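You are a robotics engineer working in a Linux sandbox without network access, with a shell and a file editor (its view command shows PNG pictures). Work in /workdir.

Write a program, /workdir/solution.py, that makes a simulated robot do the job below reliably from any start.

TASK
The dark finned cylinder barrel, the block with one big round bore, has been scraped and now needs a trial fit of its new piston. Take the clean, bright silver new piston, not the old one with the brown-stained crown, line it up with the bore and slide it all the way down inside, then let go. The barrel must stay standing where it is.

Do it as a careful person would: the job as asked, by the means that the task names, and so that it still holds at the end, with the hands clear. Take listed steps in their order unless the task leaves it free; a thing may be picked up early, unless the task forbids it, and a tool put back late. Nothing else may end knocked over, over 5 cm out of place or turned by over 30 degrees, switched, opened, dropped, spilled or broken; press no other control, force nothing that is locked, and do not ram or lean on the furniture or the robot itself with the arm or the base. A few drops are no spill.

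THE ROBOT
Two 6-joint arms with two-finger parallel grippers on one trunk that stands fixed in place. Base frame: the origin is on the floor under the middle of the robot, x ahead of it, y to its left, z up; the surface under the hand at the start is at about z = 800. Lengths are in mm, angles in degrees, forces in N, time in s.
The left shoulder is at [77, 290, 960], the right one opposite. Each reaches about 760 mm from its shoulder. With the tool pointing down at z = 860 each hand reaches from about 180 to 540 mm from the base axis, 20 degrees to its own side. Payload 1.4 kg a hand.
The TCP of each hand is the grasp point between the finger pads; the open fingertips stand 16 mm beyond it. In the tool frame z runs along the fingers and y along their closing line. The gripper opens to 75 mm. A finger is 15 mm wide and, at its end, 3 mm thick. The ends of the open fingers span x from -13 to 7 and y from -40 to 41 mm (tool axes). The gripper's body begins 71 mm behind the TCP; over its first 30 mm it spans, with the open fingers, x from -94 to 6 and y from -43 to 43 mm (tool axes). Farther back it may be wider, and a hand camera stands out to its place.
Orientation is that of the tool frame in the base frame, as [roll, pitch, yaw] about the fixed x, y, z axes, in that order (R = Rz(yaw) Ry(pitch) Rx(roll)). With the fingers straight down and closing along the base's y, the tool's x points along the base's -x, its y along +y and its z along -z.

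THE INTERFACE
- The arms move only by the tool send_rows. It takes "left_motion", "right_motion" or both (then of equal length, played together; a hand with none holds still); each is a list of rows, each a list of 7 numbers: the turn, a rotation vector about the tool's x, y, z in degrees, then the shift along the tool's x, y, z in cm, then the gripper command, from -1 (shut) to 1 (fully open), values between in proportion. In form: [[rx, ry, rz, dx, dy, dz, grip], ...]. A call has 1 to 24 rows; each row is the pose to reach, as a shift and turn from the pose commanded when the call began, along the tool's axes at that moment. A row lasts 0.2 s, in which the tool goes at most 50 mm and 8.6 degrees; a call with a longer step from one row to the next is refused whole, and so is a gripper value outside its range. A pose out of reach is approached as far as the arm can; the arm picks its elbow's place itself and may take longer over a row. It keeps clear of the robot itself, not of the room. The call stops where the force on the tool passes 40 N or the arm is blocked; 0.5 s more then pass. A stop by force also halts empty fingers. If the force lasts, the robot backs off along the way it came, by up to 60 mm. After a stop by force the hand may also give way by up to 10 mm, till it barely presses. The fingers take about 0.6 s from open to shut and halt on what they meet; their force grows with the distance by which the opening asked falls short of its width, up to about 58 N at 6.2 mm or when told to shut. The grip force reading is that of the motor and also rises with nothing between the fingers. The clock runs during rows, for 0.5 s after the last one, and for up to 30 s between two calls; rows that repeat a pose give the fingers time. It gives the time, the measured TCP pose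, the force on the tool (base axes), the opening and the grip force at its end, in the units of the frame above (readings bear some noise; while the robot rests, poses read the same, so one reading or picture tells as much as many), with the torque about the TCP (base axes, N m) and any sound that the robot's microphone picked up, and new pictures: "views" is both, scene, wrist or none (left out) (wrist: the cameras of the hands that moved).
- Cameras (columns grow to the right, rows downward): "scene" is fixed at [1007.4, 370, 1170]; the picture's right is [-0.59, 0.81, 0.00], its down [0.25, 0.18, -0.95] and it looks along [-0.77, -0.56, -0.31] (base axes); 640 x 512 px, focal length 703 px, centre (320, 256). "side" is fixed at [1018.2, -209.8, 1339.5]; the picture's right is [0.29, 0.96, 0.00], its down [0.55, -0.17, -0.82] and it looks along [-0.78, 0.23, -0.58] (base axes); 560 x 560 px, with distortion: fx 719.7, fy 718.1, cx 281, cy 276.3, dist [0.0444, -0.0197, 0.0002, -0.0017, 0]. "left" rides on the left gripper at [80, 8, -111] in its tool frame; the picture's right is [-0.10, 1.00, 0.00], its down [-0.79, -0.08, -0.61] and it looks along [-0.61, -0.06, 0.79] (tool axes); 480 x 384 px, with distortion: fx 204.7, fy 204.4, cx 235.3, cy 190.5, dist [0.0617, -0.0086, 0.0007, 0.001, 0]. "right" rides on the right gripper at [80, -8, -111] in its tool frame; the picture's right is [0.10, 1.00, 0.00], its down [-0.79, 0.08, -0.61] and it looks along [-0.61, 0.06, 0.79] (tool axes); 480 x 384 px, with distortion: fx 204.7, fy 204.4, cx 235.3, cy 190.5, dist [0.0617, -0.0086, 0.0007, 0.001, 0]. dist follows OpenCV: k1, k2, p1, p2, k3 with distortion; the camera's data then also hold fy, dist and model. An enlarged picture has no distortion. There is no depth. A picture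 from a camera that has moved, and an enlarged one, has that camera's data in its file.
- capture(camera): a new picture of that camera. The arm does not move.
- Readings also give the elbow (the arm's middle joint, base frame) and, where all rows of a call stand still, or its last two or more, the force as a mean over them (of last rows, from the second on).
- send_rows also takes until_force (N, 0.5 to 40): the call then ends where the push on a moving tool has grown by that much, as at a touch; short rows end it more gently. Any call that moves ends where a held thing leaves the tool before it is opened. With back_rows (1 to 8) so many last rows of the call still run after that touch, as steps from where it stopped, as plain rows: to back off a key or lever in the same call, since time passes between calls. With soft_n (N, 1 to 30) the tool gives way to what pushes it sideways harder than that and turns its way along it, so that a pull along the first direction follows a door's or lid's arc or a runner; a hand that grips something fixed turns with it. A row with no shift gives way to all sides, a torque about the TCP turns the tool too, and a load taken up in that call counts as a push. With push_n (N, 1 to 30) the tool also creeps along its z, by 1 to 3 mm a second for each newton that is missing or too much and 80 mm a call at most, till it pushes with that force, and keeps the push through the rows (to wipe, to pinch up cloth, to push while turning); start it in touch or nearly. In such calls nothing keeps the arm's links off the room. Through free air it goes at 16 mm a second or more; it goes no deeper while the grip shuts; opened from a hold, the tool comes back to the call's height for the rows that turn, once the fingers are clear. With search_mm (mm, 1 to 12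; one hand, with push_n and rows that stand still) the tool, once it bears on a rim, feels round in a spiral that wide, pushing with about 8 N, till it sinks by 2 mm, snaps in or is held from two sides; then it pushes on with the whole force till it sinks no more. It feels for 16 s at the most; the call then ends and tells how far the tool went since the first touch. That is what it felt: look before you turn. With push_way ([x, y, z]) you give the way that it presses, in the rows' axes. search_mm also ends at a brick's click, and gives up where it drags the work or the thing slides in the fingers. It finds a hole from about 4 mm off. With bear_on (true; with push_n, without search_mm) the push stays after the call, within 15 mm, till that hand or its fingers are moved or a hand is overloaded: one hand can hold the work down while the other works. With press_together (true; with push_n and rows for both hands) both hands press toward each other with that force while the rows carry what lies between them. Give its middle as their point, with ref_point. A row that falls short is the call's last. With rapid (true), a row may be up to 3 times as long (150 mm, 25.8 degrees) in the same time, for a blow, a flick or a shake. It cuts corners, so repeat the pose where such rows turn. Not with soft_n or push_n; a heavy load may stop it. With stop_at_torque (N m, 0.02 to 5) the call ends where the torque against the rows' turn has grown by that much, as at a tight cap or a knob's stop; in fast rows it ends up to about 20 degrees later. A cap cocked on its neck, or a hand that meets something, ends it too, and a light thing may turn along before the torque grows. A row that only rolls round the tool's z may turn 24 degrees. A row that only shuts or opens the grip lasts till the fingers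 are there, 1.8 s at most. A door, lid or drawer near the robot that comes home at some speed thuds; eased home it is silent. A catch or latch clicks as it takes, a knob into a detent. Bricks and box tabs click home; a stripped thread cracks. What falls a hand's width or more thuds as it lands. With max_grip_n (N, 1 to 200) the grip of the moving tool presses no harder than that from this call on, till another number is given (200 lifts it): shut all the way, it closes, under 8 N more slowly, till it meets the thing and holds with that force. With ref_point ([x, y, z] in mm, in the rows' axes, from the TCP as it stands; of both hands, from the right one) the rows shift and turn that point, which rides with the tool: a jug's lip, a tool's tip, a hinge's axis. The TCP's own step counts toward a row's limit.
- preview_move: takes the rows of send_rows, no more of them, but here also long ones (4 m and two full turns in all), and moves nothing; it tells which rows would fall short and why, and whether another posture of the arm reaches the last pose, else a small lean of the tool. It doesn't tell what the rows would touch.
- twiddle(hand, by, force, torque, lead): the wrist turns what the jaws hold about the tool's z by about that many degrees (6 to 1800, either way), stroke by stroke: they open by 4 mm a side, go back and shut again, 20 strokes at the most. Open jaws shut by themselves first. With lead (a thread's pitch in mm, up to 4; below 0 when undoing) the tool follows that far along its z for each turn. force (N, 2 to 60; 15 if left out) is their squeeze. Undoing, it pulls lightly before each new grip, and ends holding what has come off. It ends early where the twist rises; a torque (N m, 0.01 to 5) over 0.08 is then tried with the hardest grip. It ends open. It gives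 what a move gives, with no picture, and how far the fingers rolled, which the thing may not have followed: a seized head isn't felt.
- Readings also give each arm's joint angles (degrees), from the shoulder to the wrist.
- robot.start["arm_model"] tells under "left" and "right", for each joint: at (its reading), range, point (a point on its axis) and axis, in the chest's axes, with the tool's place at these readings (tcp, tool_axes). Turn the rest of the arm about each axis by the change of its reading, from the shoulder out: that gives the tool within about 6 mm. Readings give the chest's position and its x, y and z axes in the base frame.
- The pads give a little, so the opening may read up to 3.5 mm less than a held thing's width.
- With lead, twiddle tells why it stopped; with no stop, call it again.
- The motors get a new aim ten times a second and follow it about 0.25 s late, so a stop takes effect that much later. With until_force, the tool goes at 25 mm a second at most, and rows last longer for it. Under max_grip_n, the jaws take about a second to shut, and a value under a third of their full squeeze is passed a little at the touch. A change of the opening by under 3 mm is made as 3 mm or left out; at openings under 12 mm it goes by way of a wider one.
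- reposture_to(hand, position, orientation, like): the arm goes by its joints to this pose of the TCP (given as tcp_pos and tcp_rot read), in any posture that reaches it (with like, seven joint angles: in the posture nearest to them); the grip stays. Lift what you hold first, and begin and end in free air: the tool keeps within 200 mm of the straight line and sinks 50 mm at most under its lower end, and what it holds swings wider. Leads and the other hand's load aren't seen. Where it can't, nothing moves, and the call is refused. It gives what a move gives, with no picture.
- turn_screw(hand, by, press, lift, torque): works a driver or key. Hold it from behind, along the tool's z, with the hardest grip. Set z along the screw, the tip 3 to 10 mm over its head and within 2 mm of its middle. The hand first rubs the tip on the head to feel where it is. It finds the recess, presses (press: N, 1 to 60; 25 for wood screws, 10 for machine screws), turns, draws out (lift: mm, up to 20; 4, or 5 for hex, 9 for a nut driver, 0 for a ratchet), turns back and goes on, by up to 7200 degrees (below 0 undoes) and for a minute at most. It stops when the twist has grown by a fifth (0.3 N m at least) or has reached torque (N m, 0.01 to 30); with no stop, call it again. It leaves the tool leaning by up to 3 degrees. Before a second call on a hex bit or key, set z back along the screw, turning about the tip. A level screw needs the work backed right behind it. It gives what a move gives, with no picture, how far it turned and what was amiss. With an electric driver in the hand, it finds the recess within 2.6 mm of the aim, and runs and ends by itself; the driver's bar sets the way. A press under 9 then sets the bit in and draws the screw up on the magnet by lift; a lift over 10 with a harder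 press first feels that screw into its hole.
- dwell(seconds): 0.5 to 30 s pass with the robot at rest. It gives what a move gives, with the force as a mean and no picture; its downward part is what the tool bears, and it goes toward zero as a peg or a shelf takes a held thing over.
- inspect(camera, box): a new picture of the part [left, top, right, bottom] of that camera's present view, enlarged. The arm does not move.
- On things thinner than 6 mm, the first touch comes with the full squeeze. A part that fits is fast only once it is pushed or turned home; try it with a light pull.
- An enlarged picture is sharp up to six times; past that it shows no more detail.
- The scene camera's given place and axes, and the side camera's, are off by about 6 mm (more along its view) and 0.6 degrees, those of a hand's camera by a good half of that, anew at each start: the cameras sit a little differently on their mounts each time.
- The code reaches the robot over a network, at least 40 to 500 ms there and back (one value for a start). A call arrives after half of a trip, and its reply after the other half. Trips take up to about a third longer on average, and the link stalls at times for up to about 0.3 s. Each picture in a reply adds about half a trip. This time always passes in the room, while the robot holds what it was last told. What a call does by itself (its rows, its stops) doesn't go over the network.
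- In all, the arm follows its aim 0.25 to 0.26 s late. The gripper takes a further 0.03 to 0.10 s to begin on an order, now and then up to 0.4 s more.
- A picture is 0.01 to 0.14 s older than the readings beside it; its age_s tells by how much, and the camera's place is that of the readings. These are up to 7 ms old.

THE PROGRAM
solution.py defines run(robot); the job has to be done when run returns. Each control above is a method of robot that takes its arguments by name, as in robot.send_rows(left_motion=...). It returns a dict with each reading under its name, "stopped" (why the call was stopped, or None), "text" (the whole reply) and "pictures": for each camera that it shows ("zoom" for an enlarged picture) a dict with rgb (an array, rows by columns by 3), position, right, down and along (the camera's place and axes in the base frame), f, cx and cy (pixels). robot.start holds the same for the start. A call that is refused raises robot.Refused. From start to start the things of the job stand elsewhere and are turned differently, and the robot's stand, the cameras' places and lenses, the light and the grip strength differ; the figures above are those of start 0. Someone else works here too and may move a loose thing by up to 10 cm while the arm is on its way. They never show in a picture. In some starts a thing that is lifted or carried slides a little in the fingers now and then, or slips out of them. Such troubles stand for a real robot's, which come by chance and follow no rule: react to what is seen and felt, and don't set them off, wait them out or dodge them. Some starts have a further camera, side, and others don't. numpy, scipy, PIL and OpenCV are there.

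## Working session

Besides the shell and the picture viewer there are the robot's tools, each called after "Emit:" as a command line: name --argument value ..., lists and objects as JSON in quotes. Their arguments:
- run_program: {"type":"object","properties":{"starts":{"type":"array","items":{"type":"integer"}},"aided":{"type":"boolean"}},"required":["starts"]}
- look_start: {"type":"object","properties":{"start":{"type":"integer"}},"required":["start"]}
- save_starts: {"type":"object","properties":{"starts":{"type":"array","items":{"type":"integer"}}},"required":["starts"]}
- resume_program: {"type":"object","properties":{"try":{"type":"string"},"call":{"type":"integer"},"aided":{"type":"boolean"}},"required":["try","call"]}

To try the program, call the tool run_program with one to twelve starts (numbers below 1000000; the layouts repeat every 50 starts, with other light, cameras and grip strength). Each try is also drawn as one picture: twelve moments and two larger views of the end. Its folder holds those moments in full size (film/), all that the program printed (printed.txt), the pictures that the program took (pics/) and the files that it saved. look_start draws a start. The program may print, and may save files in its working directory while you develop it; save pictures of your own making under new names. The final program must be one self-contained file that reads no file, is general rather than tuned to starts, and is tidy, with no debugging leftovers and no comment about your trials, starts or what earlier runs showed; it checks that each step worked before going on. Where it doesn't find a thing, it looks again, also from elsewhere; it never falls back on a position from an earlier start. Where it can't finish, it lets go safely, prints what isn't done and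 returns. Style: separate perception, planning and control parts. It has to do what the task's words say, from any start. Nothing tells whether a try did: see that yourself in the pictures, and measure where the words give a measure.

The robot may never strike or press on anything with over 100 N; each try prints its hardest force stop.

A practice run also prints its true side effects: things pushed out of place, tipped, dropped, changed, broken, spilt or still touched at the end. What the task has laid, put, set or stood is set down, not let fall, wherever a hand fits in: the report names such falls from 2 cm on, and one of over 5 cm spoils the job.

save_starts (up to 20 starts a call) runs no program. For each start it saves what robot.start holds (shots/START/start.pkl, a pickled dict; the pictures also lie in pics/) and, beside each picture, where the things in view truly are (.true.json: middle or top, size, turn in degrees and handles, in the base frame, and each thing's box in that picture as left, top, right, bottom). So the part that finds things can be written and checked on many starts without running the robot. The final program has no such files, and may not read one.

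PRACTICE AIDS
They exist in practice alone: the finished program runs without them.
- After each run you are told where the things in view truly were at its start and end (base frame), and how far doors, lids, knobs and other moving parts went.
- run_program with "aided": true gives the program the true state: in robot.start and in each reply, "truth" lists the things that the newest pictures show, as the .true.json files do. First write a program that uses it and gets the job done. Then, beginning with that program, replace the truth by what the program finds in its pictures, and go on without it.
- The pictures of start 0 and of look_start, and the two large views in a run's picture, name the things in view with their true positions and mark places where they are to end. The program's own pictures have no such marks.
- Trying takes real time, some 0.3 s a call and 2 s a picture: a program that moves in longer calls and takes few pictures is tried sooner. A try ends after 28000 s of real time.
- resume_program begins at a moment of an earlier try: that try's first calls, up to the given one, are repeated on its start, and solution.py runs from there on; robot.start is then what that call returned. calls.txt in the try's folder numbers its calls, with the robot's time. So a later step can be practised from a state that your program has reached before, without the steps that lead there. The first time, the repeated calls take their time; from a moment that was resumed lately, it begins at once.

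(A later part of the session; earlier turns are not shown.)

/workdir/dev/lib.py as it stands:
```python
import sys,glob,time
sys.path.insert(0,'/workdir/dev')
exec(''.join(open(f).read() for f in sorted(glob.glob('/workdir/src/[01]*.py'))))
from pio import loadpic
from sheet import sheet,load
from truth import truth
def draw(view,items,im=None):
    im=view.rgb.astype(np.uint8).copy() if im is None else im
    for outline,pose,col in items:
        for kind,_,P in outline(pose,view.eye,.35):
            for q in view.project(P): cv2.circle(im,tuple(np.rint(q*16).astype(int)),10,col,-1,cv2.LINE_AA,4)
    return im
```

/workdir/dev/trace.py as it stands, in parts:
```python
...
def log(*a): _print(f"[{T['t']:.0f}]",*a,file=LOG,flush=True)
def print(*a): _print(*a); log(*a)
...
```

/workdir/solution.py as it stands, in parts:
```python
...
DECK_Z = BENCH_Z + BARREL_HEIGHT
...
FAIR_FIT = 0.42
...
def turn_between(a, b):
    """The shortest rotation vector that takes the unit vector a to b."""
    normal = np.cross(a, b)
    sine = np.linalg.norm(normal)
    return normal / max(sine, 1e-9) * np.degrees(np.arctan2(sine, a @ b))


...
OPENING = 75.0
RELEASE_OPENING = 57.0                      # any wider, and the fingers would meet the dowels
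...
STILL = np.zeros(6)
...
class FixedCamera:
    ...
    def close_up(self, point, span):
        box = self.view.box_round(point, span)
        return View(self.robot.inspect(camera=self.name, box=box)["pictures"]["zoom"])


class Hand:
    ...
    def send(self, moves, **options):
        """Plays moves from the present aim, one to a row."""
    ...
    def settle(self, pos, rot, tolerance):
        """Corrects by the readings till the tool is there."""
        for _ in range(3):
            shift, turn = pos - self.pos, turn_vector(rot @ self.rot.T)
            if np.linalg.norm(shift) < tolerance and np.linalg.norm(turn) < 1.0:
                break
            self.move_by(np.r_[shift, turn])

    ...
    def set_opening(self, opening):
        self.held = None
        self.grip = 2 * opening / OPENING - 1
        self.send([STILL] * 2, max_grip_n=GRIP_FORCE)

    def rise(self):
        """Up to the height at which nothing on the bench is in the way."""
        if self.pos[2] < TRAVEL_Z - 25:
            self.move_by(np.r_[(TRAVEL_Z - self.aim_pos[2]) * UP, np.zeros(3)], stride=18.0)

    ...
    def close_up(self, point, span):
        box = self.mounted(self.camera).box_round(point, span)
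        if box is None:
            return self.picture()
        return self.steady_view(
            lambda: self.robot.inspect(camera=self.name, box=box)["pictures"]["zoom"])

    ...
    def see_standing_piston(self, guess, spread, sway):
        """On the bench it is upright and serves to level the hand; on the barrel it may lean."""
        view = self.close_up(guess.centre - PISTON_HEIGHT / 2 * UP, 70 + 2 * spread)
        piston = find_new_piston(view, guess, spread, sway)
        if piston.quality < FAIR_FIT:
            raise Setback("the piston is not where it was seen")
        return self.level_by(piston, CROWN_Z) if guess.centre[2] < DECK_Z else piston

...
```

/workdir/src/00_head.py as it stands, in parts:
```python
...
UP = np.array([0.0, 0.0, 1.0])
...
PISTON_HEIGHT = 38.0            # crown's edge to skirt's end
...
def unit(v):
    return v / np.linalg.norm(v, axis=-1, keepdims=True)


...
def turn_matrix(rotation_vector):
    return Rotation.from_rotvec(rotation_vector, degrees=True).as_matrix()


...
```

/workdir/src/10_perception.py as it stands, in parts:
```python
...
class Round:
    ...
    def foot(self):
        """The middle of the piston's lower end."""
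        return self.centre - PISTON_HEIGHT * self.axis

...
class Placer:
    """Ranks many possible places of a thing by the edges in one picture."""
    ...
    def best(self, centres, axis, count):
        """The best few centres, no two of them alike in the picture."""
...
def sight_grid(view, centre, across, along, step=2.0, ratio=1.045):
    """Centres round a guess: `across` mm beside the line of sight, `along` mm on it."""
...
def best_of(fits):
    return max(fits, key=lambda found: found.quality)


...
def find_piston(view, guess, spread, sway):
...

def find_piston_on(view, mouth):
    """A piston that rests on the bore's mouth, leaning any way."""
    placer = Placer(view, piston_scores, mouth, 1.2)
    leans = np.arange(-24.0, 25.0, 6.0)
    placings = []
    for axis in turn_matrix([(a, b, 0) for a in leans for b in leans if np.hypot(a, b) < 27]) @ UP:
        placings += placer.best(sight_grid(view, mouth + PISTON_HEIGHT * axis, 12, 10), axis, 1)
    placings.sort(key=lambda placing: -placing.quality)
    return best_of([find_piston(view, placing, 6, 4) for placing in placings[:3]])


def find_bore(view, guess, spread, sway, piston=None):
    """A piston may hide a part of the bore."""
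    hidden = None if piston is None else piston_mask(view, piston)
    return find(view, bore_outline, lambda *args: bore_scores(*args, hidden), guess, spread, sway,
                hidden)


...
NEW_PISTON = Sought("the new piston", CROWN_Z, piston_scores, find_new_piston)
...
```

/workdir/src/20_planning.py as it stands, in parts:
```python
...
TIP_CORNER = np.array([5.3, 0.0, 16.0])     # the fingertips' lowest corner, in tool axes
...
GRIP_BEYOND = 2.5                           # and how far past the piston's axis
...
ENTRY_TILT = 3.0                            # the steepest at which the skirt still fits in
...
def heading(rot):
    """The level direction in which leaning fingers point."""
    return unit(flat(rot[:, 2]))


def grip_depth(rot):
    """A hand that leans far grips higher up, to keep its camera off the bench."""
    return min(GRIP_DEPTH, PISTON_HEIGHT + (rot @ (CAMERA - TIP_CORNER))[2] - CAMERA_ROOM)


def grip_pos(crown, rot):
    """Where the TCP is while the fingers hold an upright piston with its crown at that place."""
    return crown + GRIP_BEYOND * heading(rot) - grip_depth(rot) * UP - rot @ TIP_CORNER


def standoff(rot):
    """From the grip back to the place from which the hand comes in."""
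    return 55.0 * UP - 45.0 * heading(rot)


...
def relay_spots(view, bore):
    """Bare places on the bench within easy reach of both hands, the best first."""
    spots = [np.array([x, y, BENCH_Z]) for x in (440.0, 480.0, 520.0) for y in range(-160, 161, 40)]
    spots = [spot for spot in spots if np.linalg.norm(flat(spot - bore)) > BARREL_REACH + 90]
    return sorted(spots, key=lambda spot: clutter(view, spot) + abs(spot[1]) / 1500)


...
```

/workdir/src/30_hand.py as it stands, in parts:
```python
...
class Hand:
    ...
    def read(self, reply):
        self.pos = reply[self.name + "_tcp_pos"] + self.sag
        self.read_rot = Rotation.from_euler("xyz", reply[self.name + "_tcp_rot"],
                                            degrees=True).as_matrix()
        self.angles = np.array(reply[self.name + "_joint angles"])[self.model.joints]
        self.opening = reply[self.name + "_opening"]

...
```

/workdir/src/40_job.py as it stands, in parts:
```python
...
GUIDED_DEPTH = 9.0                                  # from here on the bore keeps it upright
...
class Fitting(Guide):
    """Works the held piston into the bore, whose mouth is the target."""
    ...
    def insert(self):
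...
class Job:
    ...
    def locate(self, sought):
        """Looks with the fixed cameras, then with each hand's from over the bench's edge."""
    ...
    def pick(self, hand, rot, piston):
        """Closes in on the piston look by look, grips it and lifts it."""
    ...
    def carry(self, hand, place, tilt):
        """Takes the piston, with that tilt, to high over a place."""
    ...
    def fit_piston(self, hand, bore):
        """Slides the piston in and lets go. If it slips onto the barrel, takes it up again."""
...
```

```bash
cd /workdir && cat src/20_planning.py src/30_hand.py
```

```text
# ------------------------------------------------------------------ planning

TIP_CORNER = np.array([5.3, 0.0, 16.0])     # the fingertips' lowest corner, in tool axes
GRIP_DEPTH = 16.0                           # how far that corner lies under the crown
GRIP_BEYOND = 2.5                           # and how far past the piston's axis
CAMERA = np.array([80.0, 0.0, -111.0])      # it hangs under a leaning hand
CAMERA_ROOM = 22.0                          # the least height of its middle over the bench
HOVER_GAP = 22.0                            # between the skirt and the deck, for lining up
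ENTRY_TILT = 3.0                            # the steepest at which the skirt still fits in
TRAVEL_Z = 985.0
BARREL_REACH = 72.0                         # the fins' farthest corner from the bore's axis
HAND_HULL = np.array([[x, side * y, z] for side in (-1, 1) for x, y, z in
                      ((5, 42, 16), (5, 50, -20), (5, 68, -55), (-40, 68, -60), (95, 25, -115))])
RELAY_COST = 20.0


def tool_rot(azimuth, tilt):
    """Fingers leaning `tilt` from straight down toward `azimuth`, closing level."""
    return Rotation.from_euler("xyz", [180.0, tilt, azimuth + 180.0], degrees=True).as_matrix()


def heading(rot):
    """The level direction in which leaning fingers point."""
    return unit(flat(rot[:, 2]))


def grip_depth(rot):
    """A hand that leans far grips higher up, to keep its camera off the bench."""
    return min(GRIP_DEPTH, PISTON_HEIGHT + (rot @ (CAMERA - TIP_CORNER))[2] - CAMERA_ROOM)


def grip_pos(crown, rot):
    """Where the TCP is while the fingers hold an upright piston with its crown at that place."""
    return crown + GRIP_BEYOND * heading(rot) - grip_depth(rot) * UP - rot @ TIP_CORNER


def standoff(rot):
    """From the grip back to the place from which the hand comes in."""
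    return 55.0 * UP - 45.0 * heading(rot)


def at_travel_height(pos):
    return flat(pos) + TRAVEL_Z * UP


def hover_crown(bore):
    return bore + (PISTON_HEIGHT + HOVER_GAP) * UP


class ArmModel:
    """An arm's kinematics."""

    def __init__(self, start, name):
        model = start["arm_model"][name]
        chest, axes = np.array(start["chest position"]), np.array(start["chest axes"])
        self.joints = [k for k, axis in enumerate(model["axis"]) if any(axis)]
        self.zero = np.array(model["at"])[self.joints]
        self.limits = np.array(model["range"])[self.joints].T
        self.points = chest + np.array(model["point"])[self.joints] @ axes
        self.axes = unit(np.array(model["axis"])[self.joints] @ axes)
        self.pos = chest + np.array(model["tcp"]) @ axes
        self.rot = (np.array(model["tool_axes"]) @ axes).T

    def azimuth(self, point):
        away = point - self.points[0]
        return np.degrees(np.arctan2(away[1], away[0]))

    def forward(self, angles):
        """The tool's place and axes, and its shift and turn per degree of each joint."""
        rot, shift, points, axes = np.eye(3), np.zeros(3), [], []
        for point, axis, turn in zip(self.points, self.axes,
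                                     turn_matrix(self.axes * (angles - self.zero)[:, None])):
            points.append(rot @ point + shift)
            axes.append(rot @ axis)
            shift, rot = shift + rot @ (point - turn @ point), rot @ turn
        pos = rot @ self.pos + shift
        return pos, rot @ self.rot, np.hstack([np.radians(np.cross(axes, pos - points)), axes]).T

    def elbow_bend(self, pos, rot):
        """How far the elbow is bent at that pose; None if the pose is out of reach."""
        angles = self.zero
        for _ in range(25):
            at_pos, at_rot, slopes = self.forward(angles)
            miss = np.r_[pos - at_pos, turn_vector(rot @ at_rot.T)]
            if np.abs(miss).max() < 0.3:
                return angles[2]
            step = np.linalg.solve(slopes.T @ slopes + 1e-3 * np.eye(6), slopes.T @ miss)
            angles = np.clip(angles + step / max(1.0, np.abs(step).max() / 20), *self.limits)
        return None


@dataclass
class Plan:
    """How to grip the piston; with `relay`, where to stand it for a better second grip."""
    hand: str = ""
    tilt: float = 0.0
    azimuth: float = 0.0
    cost: float = np.inf
    relay: np.ndarray = None

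    @property
    def rot(self):
        return tool_rot(self.azimuth, self.tilt)


def barrel_clearance(crown, rot, bore):
    """The least room between the barrel and the hand as it comes in to grip."""
    hull = grip_pos(crown, rot) + HAND_HULL @ rot.T
    hull = np.vstack([hull + share * standoff(rot) for share in (0.0, 0.5, 1.0)])
    beside = np.linalg.norm(flat(hull - bore), axis=1) - BARREL_REACH
    return np.maximum(beside, hull[:, 2] - DECK_Z - 10).min()


def reach_cost(model, crown, rot):
    """A nearly straight arm makes fine moves badly."""
    bend = model.elbow_bend(grip_pos(crown, rot), rot)
    return np.inf if bend is None else max(0.0, 75.0 - bend) ** 2 / 40


def plan_grip(models, crown, goal, bore):
    """The hand and the lean of its fingers that best serve to take the crown to the goal."""
    best = Plan()
    for tilt in np.arange(46.0, 63.0, 2.0):
        for name, model in models.items():
            rot = tool_rot(model.azimuth(goal), tilt - ENTRY_TILT)
            base = tilt - 46 + 3 * (GRIP_DEPTH - grip_depth(tool_rot(0, tilt)))
            base += reach_cost(model, goal, rot) if base < best.cost else 0
            for swing in (0, -12, 12, -24, 24, -36, 36, -50, 50):
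                plan = Plan(name, tilt, model.azimuth(crown) + swing, base + abs(swing) / 3)
                plan.cost += max(0.0, 20.0 - barrel_clearance(crown, plan.rot, bore)) ** 2 / 15
                plan.cost += reach_cost(model, crown, plan.rot) if plan.cost < best.cost else 0
                if plan.cost < best.cost:
                    best = plan
                if np.isinf(plan.cost):
                    break
    return best


def peering_pose(model, mouth):
    """A pose from which the camera looks down the bore to just above a seated crown."""
    for elevation, distance in ((43, 200), (43, 260), (41, 300), (38, 300), (35, 300)):
        rot = tool_rot(model.azimuth(mouth), 82 - elevation)
        slope = np.radians(elevation)
        pos = mouth + distance * (np.sin(slope) * UP - np.cos(slope) * heading(rot)) - rot @ CAMERA
        if (model.elbow_bend(pos, rot) or 0) > 35:
            break
    return pos, rot


def poking_rot(model, mouth):
    """The most upright fingers that reach well into the bore."""
    for tilt in np.arange(30.0, 57.0, 3.0):
        rot = tool_rot(model.azimuth(mouth), tilt)
        if (model.elbow_bend(mouth + 45 * UP, rot) or 0) > 40:
            break
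    return rot


def relay_spots(view, bore):
    """Bare places on the bench within easy reach of both hands, the best first."""
    spots = [np.array([x, y, BENCH_Z]) for x in (440.0, 480.0, 520.0) for y in range(-160, 161, 40)]
    spots = [spot for spot in spots if np.linalg.norm(flat(spot - bore)) > BARREL_REACH + 90]
    return sorted(spots, key=lambda spot: clutter(view, spot) + abs(spot[1]) / 1500)


def plan_job(models, crown, bore, view):
    """Straight to the bore if one hand serves for that, else by way of a nearer spot."""
    best = plan_grip(models, crown, hover_crown(bore), bore)
    for spot in relay_spots(view, bore)[:3]:
        if best.cost < RELAY_COST or best.relay is not None:
            break
        between = spot + PISTON_HEIGHT * UP
        first = plan_grip(models, crown, between, bore)
        first.cost += RELAY_COST + plan_grip(models, between, hover_crown(bore), bore).cost
        first.relay = spot
        if first.cost < best.cost:
            best = first
    return best


# ------------------------------------------------------------------- control

OPENING = 75.0
RELEASE_OPENING = 57.0                      # any wider, and the fingers would meet the dowels
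HELD_OPENINGS = (44.0, 53.0)
GRIP_FORCE = 35.0
JOINT_STIFFNESS = np.radians([80.0, 80.0, 80.0, 10.0, 10.0, 10.0]) * 1000   # N mm a degree
JOINT_STICKING = np.array([0.25, 0.85, -0.75, 0.6, -0.3, 0.3])              # degrees
STILL = np.zeros(6)


class Setback(Exception):
    """A step did not work."""


class Slip(Setback):
    """The piston has left the fingers."""


class FixedCamera:
    def __init__(self, robot, name):
        self.robot, self.name = robot, name
        self.view = View(robot.start["pictures"][name])

    def picture(self):
        self.view = View(self.robot.capture(camera=self.name)["pictures"][self.name])
        return self.view

    def close_up(self, point, span):
        box = self.view.box_round(point, span)
        return View(self.robot.inspect(camera=self.name, box=box)["pictures"]["zoom"])


class Hand:
    """One arm with its gripper and camera.

    A move is a shift and a turn (a rotation vector) in base axes, six numbers in all.
    The tool truly leans some degrees from where it is read, and hangs higher or lower. `lean` and
    `sag` hold what the camera has shown of that; `pos` and `rot` are corrected by them. `held` is
    the piston in tool axes while the fingers have it.
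    """

    def __init__(self, robot, name):
        self.robot, self.name = robot, name
        self.side = 1 if name == "left" else -1
        self.model = ArmModel(robot.start, name)
        self.lean, self.sag = np.eye(3), np.zeros(3)
        self.grip = 1.0
        self.held = None
        self.read(robot.start)
        self.aim_pos, self.aim_rot = self.pos, self.read_rot
        camera = View(robot.start["pictures"][name])
        self.given_eye = (camera.eye - self.pos) @ self.rot
        self.camera = camera.placed(self.given_eye, camera.axes @ self.rot)
        self.camera_quality = 0.0

    @property
    def rot(self):
        return self.read_rot @ self.lean

    @property
    def lag(self):
        """The move from where the tool is to where it is told to be."""
        return np.r_[self.aim_pos - self.pos, turn_vector(self.aim_rot @ self.read_rot.T)]

    def to_tool(self, thing):
        return Round((thing.centre - self.pos) @ self.rot, thing.axis @ self.rot, thing.quality)

    def from_tool(self, thing):
        return Round(self.pos + self.rot @ thing.centre, self.rot @ thing.axis, thing.quality)

    def turn_about(self, point, turn):
        return np.r_[(turn_matrix(turn) - np.eye(3)) @ (self.pos - point), turn]

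    def give(self, force):
        """How far the aim must lie beyond a touch for the soft joints to press with that force."""
        slopes = self.model.forward(self.angles)[2]
        return slopes @ (np.degrees(force @ slopes[:3]) / JOINT_STIFFNESS)

    # Moving

    def read(self, reply):
        self.pos = reply[self.name + "_tcp_pos"] + self.sag
        self.read_rot = Rotation.from_euler("xyz", reply[self.name + "_tcp_rot"],
                                            degrees=True).as_matrix()
        self.angles = np.array(reply[self.name + "_joint angles"])[self.model.joints]
        self.opening = reply[self.name + "_opening"]

    def send(self, moves, **options):
        """Plays moves from the present aim, one to a row."""
        rows = [[*(move[3:] @ self.aim_rot), *(move[:3] @ self.aim_rot / 10), self.grip]
                for move in moves]
        reply = self.robot.send_rows(**{self.name + "_motion": np.array(rows).tolist()}, **options)
        self.aim_pos = self.aim_pos + moves[-1][:3]
        self.aim_rot = turn_matrix(moves[-1][3:]) @ self.aim_rot
        self.read(reply)
        if reply["stopped"]:
            self.aim_pos, self.aim_rot = self.pos, self.read_rot
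        if self.held is not None and self.opening < HELD_OPENINGS[0]:
            self.held = None
            raise Slip("the piston has slipped out of the fingers")
        if reply["stopped"]:
            raise Setback(f"the {self.name} arm was stopped: {reply['stopped']}")

    def move_by(self, move, stride=12.0):
        """Eases in and out and ends at rest; `stride` is the mean mm to a row."""
        length = max(np.linalg.norm(move[:3]), 6 * np.linalg.norm(move[3:]))
        pieces = int(length // 600) + 1
        shares = np.linspace(0, 1, min(int(length / pieces / stride) + 2, 22) + 1)[1:]
        for _ in range(pieces):
            self.send(np.outer(np.r_[shares ** 2 * (3 - 2 * shares), 1, 1], move / pieces))

    def travel(self, pos, rot, stride=22.0):
        turn = turn_vector(rot @ self.lean.T @ self.aim_rot.T)
        self.move_by(np.r_[pos - self.aim_pos, turn], stride)

    def settle(self, pos, rot, tolerance):
        """Corrects by the readings till the tool is there."""
        for _ in range(3):
            shift, turn = pos - self.pos, turn_vector(rot @ self.rot.T)
            if np.linalg.norm(shift) < tolerance and np.linalg.norm(turn) < 1.0:
                break
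            self.move_by(np.r_[shift, turn])

    def tremble_by(self, move, strengths, swing=STILL):
        """Aims that far from where the tool is, trembling so that the joints don't stick.

        `strengths` gives the tremor of each row; `swing` is done once to either side meanwhile.
        """
        turn = turn_vector(turn_matrix(move[3:]) @ self.read_rot @ self.aim_rot.T)
        goal = np.r_[self.pos + move[:3] - self.aim_pos, turn]
        rows = np.arange(1, len(strengths) + 1)
        ramp = np.clip(np.linalg.norm(goal[:3]) / 6, 3, len(rows) - 2)
        tremor = self.model.forward(self.angles)[2] @ JOINT_STICKING
        moves = (np.outer(np.minimum(rows / ramp, 1), goal)
                 - np.outer((-1.0) ** rows * strengths, tremor)
                 + np.outer(np.sin(2 * np.pi * rows / (len(rows) + 1)), swing))
        self.send([*moves, goal, goal])

    def set_opening(self, opening):
        self.held = None
        self.grip = 2 * opening / OPENING - 1
        self.send([STILL] * 2, max_grip_n=GRIP_FORCE)

    def rise(self):
        """Up to the height at which nothing on the bench is in the way."""
        if self.pos[2] < TRAVEL_Z - 25:
            self.move_by(np.r_[(TRAVEL_Z - self.aim_pos[2]) * UP, np.zeros(3)], stride=18.0)

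    def park(self):
        rest = np.array([250.0, self.side * 420.0, 1010.0])
        if np.linalg.norm(self.pos - rest) > 40:
            self.rise()
            self.travel(rest, tool_rot(0, 20), stride=30.0)

    # Looking

    def mounted(self, view):
        return view.placed(self.pos + self.rot @ self.camera.eye, self.camera.axes @ self.rot.T)

    def steady_view(self, take):
        """Takes a picture, anew if the arm was still moving, and updates the readings by it."""
        for _ in range(3):
            view, before = View(take()), self.pos
            self.read_rot = Rotation.from_matrix(view.axes.T @ self.camera.axes).as_matrix()
            self.pos = view.eye - self.read_rot @ self.given_eye + self.sag
            if np.linalg.norm(self.pos - before) < 1.6:
                break
            self.read(self.robot.dwell(seconds=0.5))
        return self.mounted(view)

    def picture(self):
        return self.steady_view(lambda: self.robot.capture(camera=self.name)["pictures"][self.name])

    def close_up(self, point, span):
        box = self.mounted(self.camera).box_round(point, span)
        if box is None:
            return self.picture()
        return self.steady_view(
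            lambda: self.robot.inspect(camera=self.name, box=box)["pictures"]["zoom"])

    def calibrate_camera(self):
        """Corrects the camera's place on the hand by where it sees the open fingertips."""
        if self.camera_quality < FAIR_FIT:
            view = self.close_up(self.pos + self.rot @ TIP_CORNER, 95)
            tcp = find_fingers(view, self.pos, self.rot, self.opening)
            if tcp.quality > max(self.camera_quality, 0.25):
                self.camera.eye = self.camera.eye - (tcp.centre - self.pos) @ self.rot
                self.camera_quality = tcp.quality

    def level_by(self, upright, height):
        """Corrects lean and sag by a thing known to be upright at that height; gives its place."""
        seen = self.to_tool(upright)
        self.lean = self.read_rot.T @ turn_matrix(turn_between(upright.axis, UP)) @ self.rot
        shift = (height - self.from_tool(seen).centre[2]) * UP
        self.sag, self.pos, self.aim_pos = self.sag + shift, self.pos + shift, self.aim_pos + shift
        return self.from_tool(seen)

    def see_standing_piston(self, guess, spread, sway):
        """On the bench it is upright and serves to level the hand; on the barrel it may lean."""
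        view = self.close_up(guess.centre - PISTON_HEIGHT / 2 * UP, 70 + 2 * spread)
        piston = find_new_piston(view, guess, spread, sway)
        if piston.quality < FAIR_FIT:
            raise Setback("the piston is not where it was seen")
        return self.level_by(piston, CROWN_Z) if guess.centre[2] < DECK_Z else piston

    def see_bore(self, mouth):
        """The bore's mouth, or the guess where it can't be made out; and whether it is clear."""
        view = self.close_up(mouth, 100)
        bore = find_bore(view, Round(mouth, UP), 20, 4)
        if bore.quality < FAIR_FIT or np.linalg.norm(bore.centre - mouth) > 25:
            return mouth, False
        return self.level_by(bore, DECK_Z).centre, mouth_is_clear(view, bore)

    def see_held(self, view=None):
        """Measures how the piston sits in the fingers, more widely if it has slid."""
        for spread, sway in ((6, 3), (12, 8), (20, 16)):
            guess = self.from_tool(self.held)
            if view is None or spread > 6:
                view = self.close_up(guess.centre - PISTON_HEIGHT / 2 * UP, 70 + 2 * spread)
            piston = find_piston(view, self.from_tool(self.held), spread, sway)
            if piston.quality > (GOOD_FIT if spread == 6 else FAIR_FIT):
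                self.held = self.to_tool(piston)
                return piston
        raise Setback("the piston cannot be made out in the fingers")
```

```bash
cd /workdir && cat src/40_job.py; cat dev/trace.py; cat dev/m23.py; cat dev/t20.py
```

```text
SETTLING = np.linspace(2.0, 0.5, 10)                # tremors: to come to rest in free air,
TOUCHING = np.r_[np.full(5, 1.3), 0.9, 0.6]         # to land on something,
RUBBING = np.r_[np.full(12, 1.2), 0.85, 0.55]       # and to work the skirt into the mouth
LANDING = np.array([-3.0, 0.0, 0.0])                # here the skirt's low edge dips in
BEYOND = np.array([2.5, 0.0, 0.0])                  # this holds it against the far wall
ENTERED_DEPTH = 2.5
GUIDED_DEPTH = 9.0                                  # from here on the bore keeps it upright
RELEASE_DEPTH = 16.0                                # the fingertips are nearly on the deck
POKE_SPOTS = [np.array([x, y, 0.0]) for x, y in ((10, 0), (4, 11), (4, -11), (-3, 0), (14, 0))]
POKE_DEPTH = 29.0                                   # the fingers' edge is nearly on the rim


class Guide:
    """Fine moves of the held piston's foot round a target.

    Offsets are (ahead, left, up) as the fingers point; a tilt leans the crown ahead.
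    """

    def __init__(self, hand, target):
        self.hand, self.target = hand, target
        ahead = heading(hand.rot)
        self.frame = np.array([ahead, np.cross(UP, ahead), UP])
        hand.tremble_by(hand.lag, SETTLING)
        self.lag = hand.lag

    @property
    def piston(self):
        return self.hand.from_tool(self.hand.held)

    @property
    def offset(self):
        return self.frame @ (self.piston.foot - self.target)

    def move(self, offset, tilt, strengths, load=0.0, twist=0.0):
        """`load` presses the piston down there; `twist` wrings it about its axis on the way."""
        hand, piston = self.hand, self.piston
        axis = unit(UP + np.tan(np.radians(tilt)) * self.frame[0])
        move = hand.turn_about(piston.foot, turn_between(piston.axis, axis))
        move[:3] += (offset - self.offset) @ self.frame
        hand.tremble_by(move + self.lag + hand.give(-load * UP), strengths,
                        hand.turn_about(piston.foot, twist * UP))

    def hover(self, offset, tilt):
        """A move in free air, which also shows how far the arm lags here."""
        self.move(offset, tilt, SETTLING)
        self.lag = (self.lag + 2 * self.hand.lag) / 3

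    def set_down(self):
        self.hover(25 * UP, 0)
        self.hand.see_held()
        self.hover(10 * UP, 0)
        for _ in range(8):
            height = self.offset[2]
            self.move(min(height - 3, 3) * UP, 0, TOUCHING, load=0.3)
            if height < 8 and height - self.offset[2] < 1.0:
                return


class Fitting(Guide):
    """Works the held piston into the bore, whose mouth is the target."""

    @property
    def depth(self):
        return -self.offset[2]

    def both_in_view(self, margin):
        """A close-up of piston and bore, and the piston in it."""
        crown = self.piston.centre
        view = self.hand.close_up((crown + self.target) / 2 - 4 * UP,
                                  np.linalg.norm(crown - self.target) + 45 + 2 * margin)
        return view, self.hand.see_held(view)

    def sight_bore(self, spread, sway):
        """Finds the bore, from higher up if the piston hides it, and levels the hand by it."""
        for rise, quality in ((0, GOOD_FIT), (25, GOOD_FIT), (25, FAIR_FIT)):
            if rise:
                self.hover(self.offset + [10, 0, rise], ENTRY_TILT)
            view, piston = self.both_in_view(spread + rise / 2)
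            bore = find_bore(view, Round(self.target, UP), spread + rise / 2, sway, piston)
            if bore.quality > quality:
                self.target = self.hand.level_by(bore, DECK_Z).centre
                return
        raise Setback("the bore is not where it was seen")

    def line_up(self):
        """Brings the skirt, slightly tilted, to just over its landing place."""
        self.hover(LANDING + (HOVER_GAP + 8) * UP, ENTRY_TILT)
        self.sight_bore(8, 3)
        for gap, tolerance in ((HOVER_GAP - 5, 0.0), (9, 1.5), (8, 2.0), (8, 2.5), (8, 3.0)):
            self.hover(LANDING + gap * UP, ENTRY_TILT)
            view, piston = self.both_in_view(3)
            bore = follow_bore(view, Round(self.target, UP), piston)
            if bore.quality > FAIR_FIT:
                self.target = bore.centre
                if np.linalg.norm((self.offset - LANDING)[:2]) < tolerance:
                    return True
        return False

    def enter(self):
        """Dips the skirt's low edge into the mouth and wrings it along to the far wall."""
        self.move(LANDING, ENTRY_TILT + 0.2, TOUCHING, load=0.9)
        for stroke in range(6):
            if self.depth > ENTERED_DEPTH:
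                break
            on_far_rim = self.offset[0] > 0.8
            self.move(LANDING if on_far_rim else BEYOND, ENTRY_TILT - (0 if on_far_rim else 0.7),
                      RUBBING, load=min(1.3 + 0.2 * stroke, 2.0), twist=4.0 * (-1) ** stroke)
        return self.depth > ENTERED_DEPTH

    def slide(self):
        """Sets the piston upright and slides it down as far as the fingers can follow."""
        stalls = 0
        while self.depth < RELEASE_DEPTH - 2 and stalls < 3:
            depth = self.depth
            self.move(self.offset - 2 * UP, 0, TOUCHING, load=0.5 + 0.4 * stalls,
                      twist=1.5 * stalls)
            stalls += self.depth - depth < 1.0
        return self.depth > GUIDED_DEPTH

    def withdraw(self):
        self.move(self.offset * [1, 1, 0] + 12 * UP, 0, RUBBING)

    def insert(self):
        self.sight_bore(45, 5)
        for _ in range(5):
            if self.line_up() and self.enter() and self.slide():
                self.hand.tremble_by(self.lag, TOUCHING / 2)
                return
            self.withdraw()
        raise Setback("the piston does not go into the bore")


class Poking(Guide):
    """Pushes down a piston that hangs in the bore; the shut fingertips stand in for its foot."""

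    def __init__(self, hand, mouth):
        axis = UP @ hand.rot
        self.fingertips = Round(TIP_CORNER + PISTON_HEIGHT * axis, axis)
        super().__init__(hand, mouth)

    @property
    def piston(self):
        return self.hand.from_tool(self.fingertips)

    def push(self, spot):
        self.hover(spot + 36 * UP, 0)
        stalls = 0
        while self.offset[2] > -POKE_DEPTH and stalls < 3:
            height = self.offset[2]
            self.move(spot + (height - 8) * UP, 0, RUBBING, load=0.3 + 0.8 * stalls)
            stalls += height - self.offset[2] < 2.0
        self.move(spot + 30 * UP, 0, RUBBING)


class Job:
    """The steps of the job. A step says whether it has worked, or raises a Setback."""

    def __init__(self, robot):
        self.mishaps = (Setback, robot.Refused)
        self.hands = {name: Hand(robot, name) for name in ("left", "right")}
        self.cameras = [FixedCamera(robot, name) for name in ("side", "scene")
                        if name in robot.start["pictures"]]
        self.stand = None       # where a held piston can be stood on the bench
        self.fitting = None

    def locate(self, sought):
        """Looks with the fixed cameras, then with each hand's from over the bench's edge."""
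        for camera in self.cameras:
            found = sought.seek(camera, 2)
            if found is not None:
                return sought.grounded(found, camera.view.eye)
        for hand in self.hands.values():
            self.take_hand(hand.name).travel(np.array([330.0, hand.side * 130.0, 1030.0]),
                                             tool_rot(-10 * hand.side, 35))
            found = sought.seek(hand, 7, rises=(-30.0, 0.0, 30.0))
            if found is not None:
                return hand.level_by(found, sought.height).centre
        return None

    def take_hand(self, name):
        """That hand, with the other out of its way."""
        for hand in self.hands.values():
            if hand.name != name:
                hand.park()
        return self.hands[name]

    def approach(self, crown, bore):
        """Brings a hand near the piston, planning anew till its camera agrees on the place."""
        models = {name: hand.model for name, hand in self.hands.items()}
        for _ in range(3):
            plan = plan_job(models, crown, bore, self.cameras[0].view)
            if np.isinf(plan.cost):
                raise Setback("the piston or the barrel is out of reach")
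            self.hands[plan.hand].calibrate_camera()
            hand = self.take_hand(plan.hand)
            lookout = at_travel_height(grip_pos(crown, plan.rot) + 2 * standoff(plan.rot))
            hand.travel(lookout, plan.rot)
            hand.calibrate_camera()
            piston = hand.see_standing_piston(Round(crown, UP), 45, 7)
            if np.linalg.norm(flat(piston.centre - crown)) < 25:
                return plan, hand, piston
            crown = flat(piston.centre) + CROWN_Z * UP
        raise Setback("the piston's place is in doubt")

    def pick(self, hand, rot, piston):
        """Closes in on the piston look by look, grips it and lifts it."""
        for share, spread in ((1.0, 20), (0.35, 8), (0, 8), (0, 8), (0, 8), (0, 8)):
            hand.settle(grip_pos(piston.centre, rot) + share * standoff(rot), rot, 1.5 + 6 * share)
            piston = hand.see_standing_piston(piston, spread, 3)
            if share == 0 and np.linalg.norm(grip_pos(piston.centre, rot) - hand.pos) < 2.5:
                break
        else:
            raise Setback("the hand does not come to rest at the piston")
        seen = hand.to_tool(piston)
        hand.set_opening(0)
        if not HELD_OPENINGS[0] < hand.opening < HELD_OPENINGS[1]:
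            hand.set_opening(OPENING)
            raise Setback("the fingers have missed the piston")
        hand.held = seen
        hand.travel(at_travel_height(hand.pos - 30 * heading(rot)), rot, stride=16.0)
        hand.see_held()

    def carry(self, hand, place, tilt):
        """Takes the piston, with that tilt, to high over a place."""
        rot = tool_rot(hand.model.azimuth(place), 0)
        ahead = -rot[:, 0]
        swing = turn_between(heading(hand.rot), ahead)
        rot = turn_matrix(swing) @ hand.rot
        axis = unit(UP + np.tan(np.radians(tilt)) * ahead)
        rot = turn_matrix(turn_between(rot @ hand.held.axis, axis)) @ rot
        hand.travel(at_travel_height(place - rot @ hand.held.foot), rot, stride=18.0)

    def stand_piston(self, hand, spot):
        hand.rise()
        self.carry(hand, spot, 0)
        Guide(hand, spot).set_down()

    def fit_piston(self, hand, bore):
        """Slides the piston in and lets go. If it slips onto the barrel, takes it up again."""
        for _ in range(3):
            self.carry(hand, bore, ENTRY_TILT)
            self.fitting, grip = Fitting(hand, bore), hand.held
            try:
                self.fitting.insert()
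                hand.set_opening(RELEASE_OPENING)
                return True
            except Slip as slip:
                print(f"Setback: {slip}.")
            hand.rise()
            hand.set_opening(OPENING)
            piston = Round(self.fitting.target + PISTON_HEIGHT * UP, UP)
            piston = find_piston(hand.close_up(piston.foot, 140), piston, 20, 20)
            if piston.quality < FAIR_FIT or piston.foot[2] < DECK_Z - GUIDED_DEPTH:
                return self.locate(NEW_PISTON) is None
            turn = turn_between(hand.from_tool(grip).axis, piston.axis)
            self.pick(hand, turn_matrix(turn) @ hand.rot, piston)
        return False

    def put_in(self):
        """One go at taking the new piston to the bore, from looking for the two on."""
        bore, crown = self.locate(BORE), self.locate(NEW_PISTON)
        if bore is None or crown is None:
            raise Setback(f"{(BORE if bore is None else NEW_PISTON).name} is nowhere to be seen")
        plan, hand, piston = self.approach(crown, bore)
        self.stand = piston.foot if plan.relay is None else plan.relay
        self.pick(hand, plan.rot, piston)
        return plan.relay is None and self.fit_piston(hand, bore)

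    def see_home(self, spot):
        """Looks down the bore. A piston that hangs there is pushed at that spot of its crown."""
        hand, mouth = self.fitting.hand, self.fitting.target
        hand.rise()
        hand.travel(*peering_pose(hand.model, mouth))
        mouth, clear = hand.see_bore(mouth)
        if not clear:
            hand.set_opening(0)
            hand.travel(at_travel_height(mouth), poking_rot(hand.model, mouth))
            Poking(hand, hand.see_bore(mouth)[0]).push(spot)
        return clear

    def let_go(self):
        """Stands a held piston on the bench and takes both hands out of the way."""
        for hand in self.hands.values():
            if hand.held is not None:
                self.stand_piston(hand, self.stand)
                hand.set_opening(OPENING)
            hand.park()
            if hand.grip < 1:
                hand.set_opening(OPENING)
        return True

    def works(self, step, *arguments):
        try:
            return step(*arguments)
        except self.mishaps as mishap:
            print(f"Setback: {mishap}.")
            return False

    def clear_hands(self):
        return any(self.works(self.let_go) for _ in range(3))


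def run(robot):
    job = Job(robot)
    for _ in range(8):
        if job.works(job.put_in):
            break
        job.clear_hands()
    else:
        print("Not done: the new piston is not in the bore.")
        return
    home = any(job.works(job.see_home, spot) for spot in 2 * POKE_SPOTS)
    clear = job.clear_hands()
    if not home:
        print("Not done: the new piston has not been seen to go all the way down the bore.")
    if not clear:
        print("Not done: the hands are not clear.")
    if home and clear:
        print("Done: the new piston is down in the bore, and the hands are clear.")


# ======================= dev tracing (not part of the final program)
import pickle,time,functools
np.set_printoptions(linewidth=200,suppress=True,precision=2)
SAVED=[]; T={'t':0}; ROBOT=[None]; NO_SIDE='half'
def fmt(t): return 'None' if t is None else f'{t.centre.round(1)} {np.degrees(t.axis[:2]).round(1)} q{t.quality:.2f}'
LOG=open('log.txt','w'); _print=print
def log(*a): _print(f"[{T['t']:.0f}]",*a,file=LOG,flush=True)
def print(*a): _print(*a); log(*a)
def keep(tag,view,**kw):
    SAVED.append(dict(tag=tag,rgb=view.rgb.astype(np.uint8),eye=view.eye,axes=view.axes,focal=view.focal,middle=view.middle,lens=view.lens,
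        **{k:((v.centre,v.axis,v.quality) if isinstance(v,Round) else v) for k,v in kw.items()}))
def after(owner,name):
    def deco(f):
        g=owner[name] if isinstance(owner,dict) else getattr(owner,name)
        def w(*a,**k):
            t=time.process_time(); r=g(*a,**k); T['dt']=time.process_time()-t; f(r,*a,**k); return r
        owner.__setitem__(name,w) if isinstance(owner,dict) else setattr(owner,name,w)
    return deco
G=globals()
@after(G,'find_piston')
def _(r,view,guess,spread,sway):
    keep('piston',view,piston=r,guess=guess,spread=spread,sway=sway); log(f'  piston#{len(SAVED)-1}',fmt(r),'moved',(r.centre-guess.centre).round(1),'clean',crown_is_clean(view,r),f"{T['dt']:.1f}s")
@after(G,'find_bore')
def _(r,view,guess,spread,sway,piston=None):
    keep('bore',view,bore=r,piston=piston,guess=guess,spread=spread,sway=sway); log(f'  bore#{len(SAVED)-1}',fmt(r),'moved',(r.centre-guess.centre).round(1),f"{T['dt']:.1f}s")
BORE.find=find_bore
@after(G,'follow_bore')
def _(r,view,guess,piston):
    keep('follow',view,bore=r,piston=piston); log(f'  follow#{len(SAVED)-1}',fmt(r),'moved',(r.centre-guess.centre).round(1))
@after(G,'find_fingers')
def _(r,view,pos,rot,opening): log('  fingers',((r.centre-pos)@rot).round(1),round(r.quality,2))
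@after(G,'plan_job')
def _(r,models,crown,bore,view): log('PLAN',r,crown,bore,f"{T['dt']:.1f}s")
@after(G,'mouth_is_clear')
def _(r,view,bore): log('mouth clear',r,np.median(lookup(view.rgb.mean(2),view.project(np.array([bore.points(view.eye,m+np.linspace(-.6,.6,15),0.,19.) for m in(0,np.pi)]))),axis=1),np.percentile(view.rgb.mean(2),70))
@after(Job,'locate')
def _(r,job,sought): log('LOCATED',sought.name,r)
@after(Hand,'see_held')
def _(r,h,view=None): log('  held',fmt(h.held),'open',h.opening)
@after(Hand,'level_by')
def _(r,h,u,z): log('  lean',turn_vector(h.lean).round(1),'sag',h.sag[2].round(1))
@after(Hand,'set_opening')
def _(r,h,o): log('opening',o,'->',h.opening,'at',h.pos)
@after(Guide,'move')
def _(r,g,offset,tilt,strengths,load=0,twist=0):
    log('MOVE to',np.round(offset,1),f't{tilt:.1f} F{load:.1f} w{twist:.0f} ->',g.offset.round(1),np.degrees(g.frame@g.piston.axis)[:2].round(1),'bend',round(g.hand.angles[2]))
_read=Hand.read
def read(self,reply):
    T['t']=reply['t']
    extra=[l for l in reply.get('text','').split('\n') if l and not l.startswith(('left','right','chest','t:'))]
    if reply is not self.robot.start and (extra or reply.get('stopped')): log('   REPLY',reply.get('stopped'),extra,reply[self.name+'_tcp_pos'],reply[self.name+'_opening'])
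    _read(self,reply)
Hand.read=read
_run=run
def run(robot):
    if NO_SIDE=='half' and int(robot.start['pictures']['scene']['position'][0])%2 or NO_SIDE is True: log('NO SIDE'); robot.start['pictures'].pop('side',None)
    try: _run(robot)
    finally: pickle.dump(SAVED,open('views.pkl','wb'))
# force: no fixed cameras; drop over the barrel
_seek=Sought.seek
def seek(self,camera,sway,rises=(0.,)): return None if isinstance(camera,FixedCamera) else _seek(self,camera,sway,rises)

_hover=Fitting.hover; N=[0]
def hover(self,offset,tilt):
    _hover(self,offset,tilt); N[0]+=1
    if N[0]==DROP[0]:
        h=self.hand; log('FORCED DROP at',self.offset); held=h.held; h.set_opening(60); h.rise(); h.set_opening(0); h.held=held; h.send([STILL])
Fitting.hover=hover
DROP=[0]; _r2=run
def run(robot):
    DROP[0]=1+int(abs(robot.start['pictures']['scene']['position'][1]))%3; _r2(robot)
exec(open('/workdir/dev/vv.py').read().split("if __name__")[0])
import time
ims=[]
for n in (47,49,5,2):
    s=[s for s in pickle.load(open(f'/workdir/runs/052_start{n}/views.pkl','rb')) if s['tag']=='piston' and s['sway']==20][0]; v=mkview(s)
    g=Round(*s['guess']); t=time.time(); r=find_piston_on(v,g.foot); print(r.foot-g.foot,np.degrees(r.axis[:2]),r.quality,time.time()-t)
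    ims.append(draw(v,[(piston_outline,r,(255,0,0))]))
sheet(ims,4,480,384,'/workdir/dev/s.png')
```

```bash
cd /workdir && python3 - <<'E'
import re
p='src/10_perception.py'; s=open(p).read()
s=s.replace('''    leans = np.arange(-24.0, 25.0, 6.0)
    placings = []
    for axis in turn_matrix([(a, b, 0) for a in leans for b in leans if np.hypot(a, b) < 27]) @ UP:
        placings += placer.best(sight_grid(view, mouth + PISTON_HEIGHT * axis, 12, 10), axis, 1)
''','''    leans = np.arange(-42.0, 43.0, 7.0)
    placings = []
    for axis in turn_matrix([(a, b, 0) for a in leans for b in leans if np.hypot(a, b) < 45]) @ UP:
        placings += placer.best(sight_grid(view, mouth + PISTON_HEIGHT * axis, 18, 18), axis, 1)
''')
open(p,'w').write(s)
E
cat dev/vv.py | head -40; python3 dev/t20.py
```

```text
# vv.py run tagprefix [cols]: overlay saved fits
exec(open('/workdir/dev/lib.py').read())
import pickle
def mkview(s):
    v=View.__new__(View); v.rgb=s['rgb'].astype(np.float32); v.eye=s['eye']; v.axes=s['axes']; v.focal=s['focal']; v.middle=s['middle']; v.lens=s['lens']; v.size=np.array(v.rgb.shape[1::-1]); return v
def views(run): return pickle.load(open(glob.glob(f'/workdir/runs/{run}*')[0]+'/views.pkl','rb'))
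if __name__=='__main__':
    ims=[]
    for k,s in enumerate(views(sys.argv[1])):
        if not any(s['tag'].startswith(t) for t in sys.argv[2].split(',')): continue
        v=mkview(s); items=[]
        if s.get('piston') is not None: items.append((piston_outline,Round(*s['piston']),(255,0,0)))
        if s.get('bore') is not None: items.append((bore_outline,Round(*s['bore']),(0,255,0)))
        im=draw(v,items); cv2.putText(im,f"{k} {s['tag']}",(5,18),0,.6,(255,255,0),1); ims.append(im)
        print(k,s['tag'],v.eye.round(1),[(n,s[n][0].round(1),np.degrees(s[n][1][:2]).round(1),round(s[n][2],2)) for n in('piston','bore') if s.get(n) is not None])
    if len(sys.argv)>4: ims=ims[slice(*map(int,sys.argv[4].split(':')))]
    sheet(ims[:12],int(sys.argv[3]) if len(sys.argv)>3 else 3,480,384,'/workdir/dev/s.png')
[ 1.03010565 -4.1149113   6.27473433] [-35.94344964  12.9018382 ] 0.3602316944633647 14.339622020721436
[ 6.1473054   3.40839981 -1.3277419 ] [-30.2814538  -21.73631143] 0.4083143505577986 13.001766920089722
[ 0.03258723 -8.04658023  0.27984596] [ 1.6881135 36.4805459] 0.6902765412539963 11.315152168273926
[12.27902671 -3.87132382 -4.02060053] [-38.32858771  12.3910532 ] 0.4139424407095327 11.598347663879395
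```

View /workdir/dev/s.png

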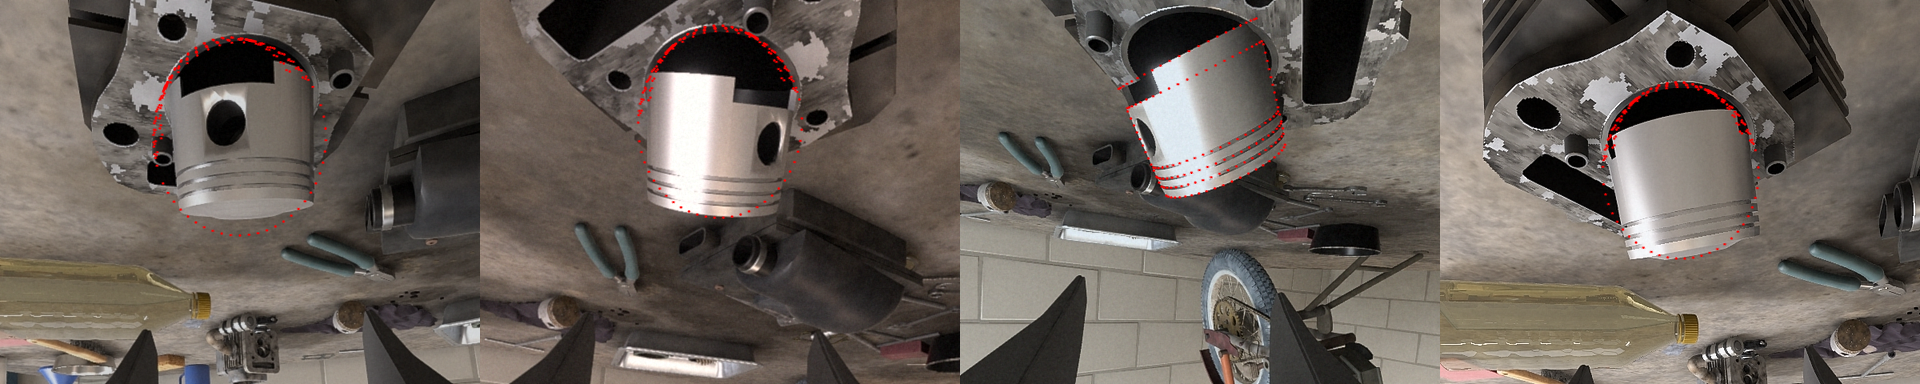

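```bash
cd /workdir && python3 - <<'E'
p='src/10_perception.py'; s=open(p).read()
old=s[s.index('def find_piston_on'):s.index('def find_bore')]
new='''def find_piston_on(view, mouth):
    """A piston that rests on the bore's mouth, leaning any way. End on, the rim would pass for it."""
    placer = Placer(view, piston_scores, mouth, 1.2)
    leans = np.arange(-42.0, 43.0, 7.0)
    axes = turn_matrix([(a, b, 0) for a in leans for b in leans if np.hypot(a, b) < 45]) @ UP
    placings = []
    for axis in axes[axes @ unit(view.eye - mouth) < 0.75]:
        placings += placer.best(sight_grid(view, mouth + PISTON_HEIGHT * axis, 16, 16), axis, 1)
    placings.sort(key=lambda placing: -placing.quality)
    return best_of([find_piston(view, placing, 6, 4) for placing in placings[:3]])


'''
open(p,'w').write(s.replace(old,new))
E
python3 dev/t20.py
```

```text
[-2.7267621   0.79955192 -2.49023985] [21.32935253 -5.80012016] 0.6785753384480602 6.082301616668701
[-6.24073364 -5.22821176 -0.05304159] [29.069714  22.5492407] 0.6643355368924946 6.747493028640747
[ 0.03258723 -8.04658023  0.27984596] [ 1.6881135 36.4805459] 0.6902765412539963 5.9952309131622314
[-4.11474054  0.46405921 -2.19294588] [27.66693417 -2.22474492] 0.7060609523229565 7.52735161781311
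```

View /workdir/dev/s.png

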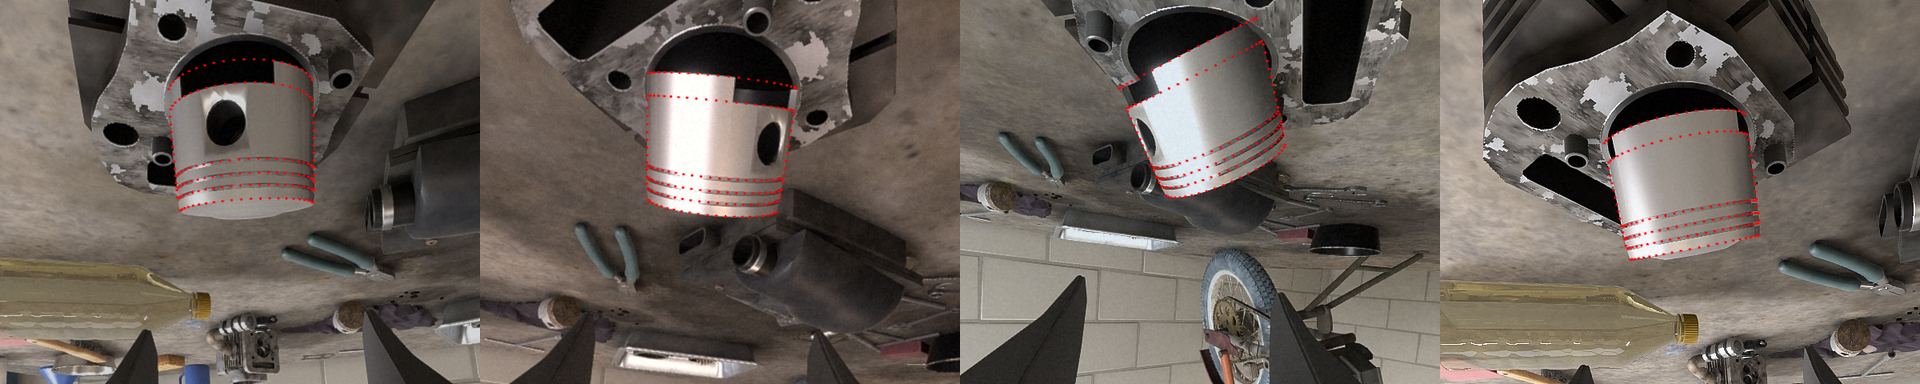

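```bash
cd /workdir && mkdir -p old/src_v3 && cp src/*.py old/src_v3/ && python3 - <<'E'
p='src/10_perception.py'; s=open(p).read()
s=s.replace('''"""A piston that rests on the bore's mouth, leaning any way. End on, the rim would pass for it."""''','''"""A piston that rests askew on the bore's mouth. End on, the rim would pass for one."""''')
open(p,'w').write(s)
p='src/20_planning.py'; s=open(p).read()
s=s.replace('''def grip_pos(crown, rot):
    """Where the TCP is while the fingers hold an upright piston with its crown at that place."""
    return crown + GRIP_BEYOND * heading(rot) - grip_depth(rot) * UP - rot @ TIP_CORNER
''','''def grip_pos(crown, rot, axis=UP):
    """Where the TCP is while the fingers hold a piston with its crown at that place."""
    return crown + GRIP_BEYOND * heading(rot) - grip_depth(rot) * axis - rot @ TIP_CORNER
''')
open(p,'w').write(s)
p='src/40_job.py'; s=open(p).read()
s=s.replace('''            hand.settle(grip_pos(piston.centre, rot) + share * standoff(rot), rot, 1.5 + 6 * share)
            piston = hand.see_standing_piston(piston, spread, 3)
            if share == 0 and np.linalg.norm(grip_pos(piston.centre, rot) - hand.pos) < 2.5:
                break
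''','''            hand.settle(goal + share * standoff(rot), rot, 1.5 + 6 * share)
            piston = hand.see_standing_piston(piston, spread, 3)
            goal = grip_pos(piston.centre, rot, piston.axis)
            if share == 0 and np.linalg.norm(goal - hand.pos) < 2.5:
                break
''').replace('''grips it and lifts it."""
''','''grips it and lifts it."""
        goal = grip_pos(piston.centre, rot, piston.axis)
''')
old=s[s.index('    def fit_piston'):s.index('    def put_in')]
new='''    def fit_piston(self, hand, bore):
        """Slides the piston in and lets go."""
        self.carry(hand, bore, ENTRY_TILT)
        self.fitting = Fitting(hand, bore)
        try:
            self.fitting.insert()
        except Slip as slip:
            print(f"Setback: {slip}.")
            return self.follow_slip(hand, self.fitting.target)
        hand.set_opening(RELEASE_OPENING)
        return True

    def follow_slip(self, hand, mouth):
        """Says whether a lost piston has gone into the bore; picks it up if it lies on the rim."""
        hand.rise()
        hand.set_opening(OPENING)
        piston = find_piston_on(hand.close_up(mouth, 140), mouth)
        if piston.quality < FAIR_FIT or piston.foot[2] < DECK_Z - GUIDED_DEPTH:
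            return self.locate(NEW_PISTON) is None
        self.stand = relay_spots(self.cameras[0].view, mouth)[0]
        self.pick(hand, turn_matrix(turn_between(UP, piston.axis) / 2) @ hand.rot, piston)
        return False

'''
s=s.replace(old,new)
open(p,'w').write(s)
E
cat > dev/m24.py <<'E'
# force: drop over the barrel
_hover=Fitting.hover; N=[0]
def hover(self,offset,tilt):
    _hover(self,offset,tilt); N[0]+=1
    if N[0]==DROP[0]:
        h=self.hand; log('FORCED DROP at',self.offset); held=h.held; h.set_opening(60); h.rise(); h.set_opening(0); h.held=held; h.send([STILL])
Fitting.hover=hover
DROP=[0]; _r2=run
def run(robot):
    DROP[0]=1+int(abs(robot.start['pictures']['scene']['position'][1]))%3; _r2(robot)
E
cat src/*.py dev/trace.py dev/m24.py > solution.py && python3 -c "import ast;ast.parse(open('solution.py').read())"
```

```text
(no output)
```

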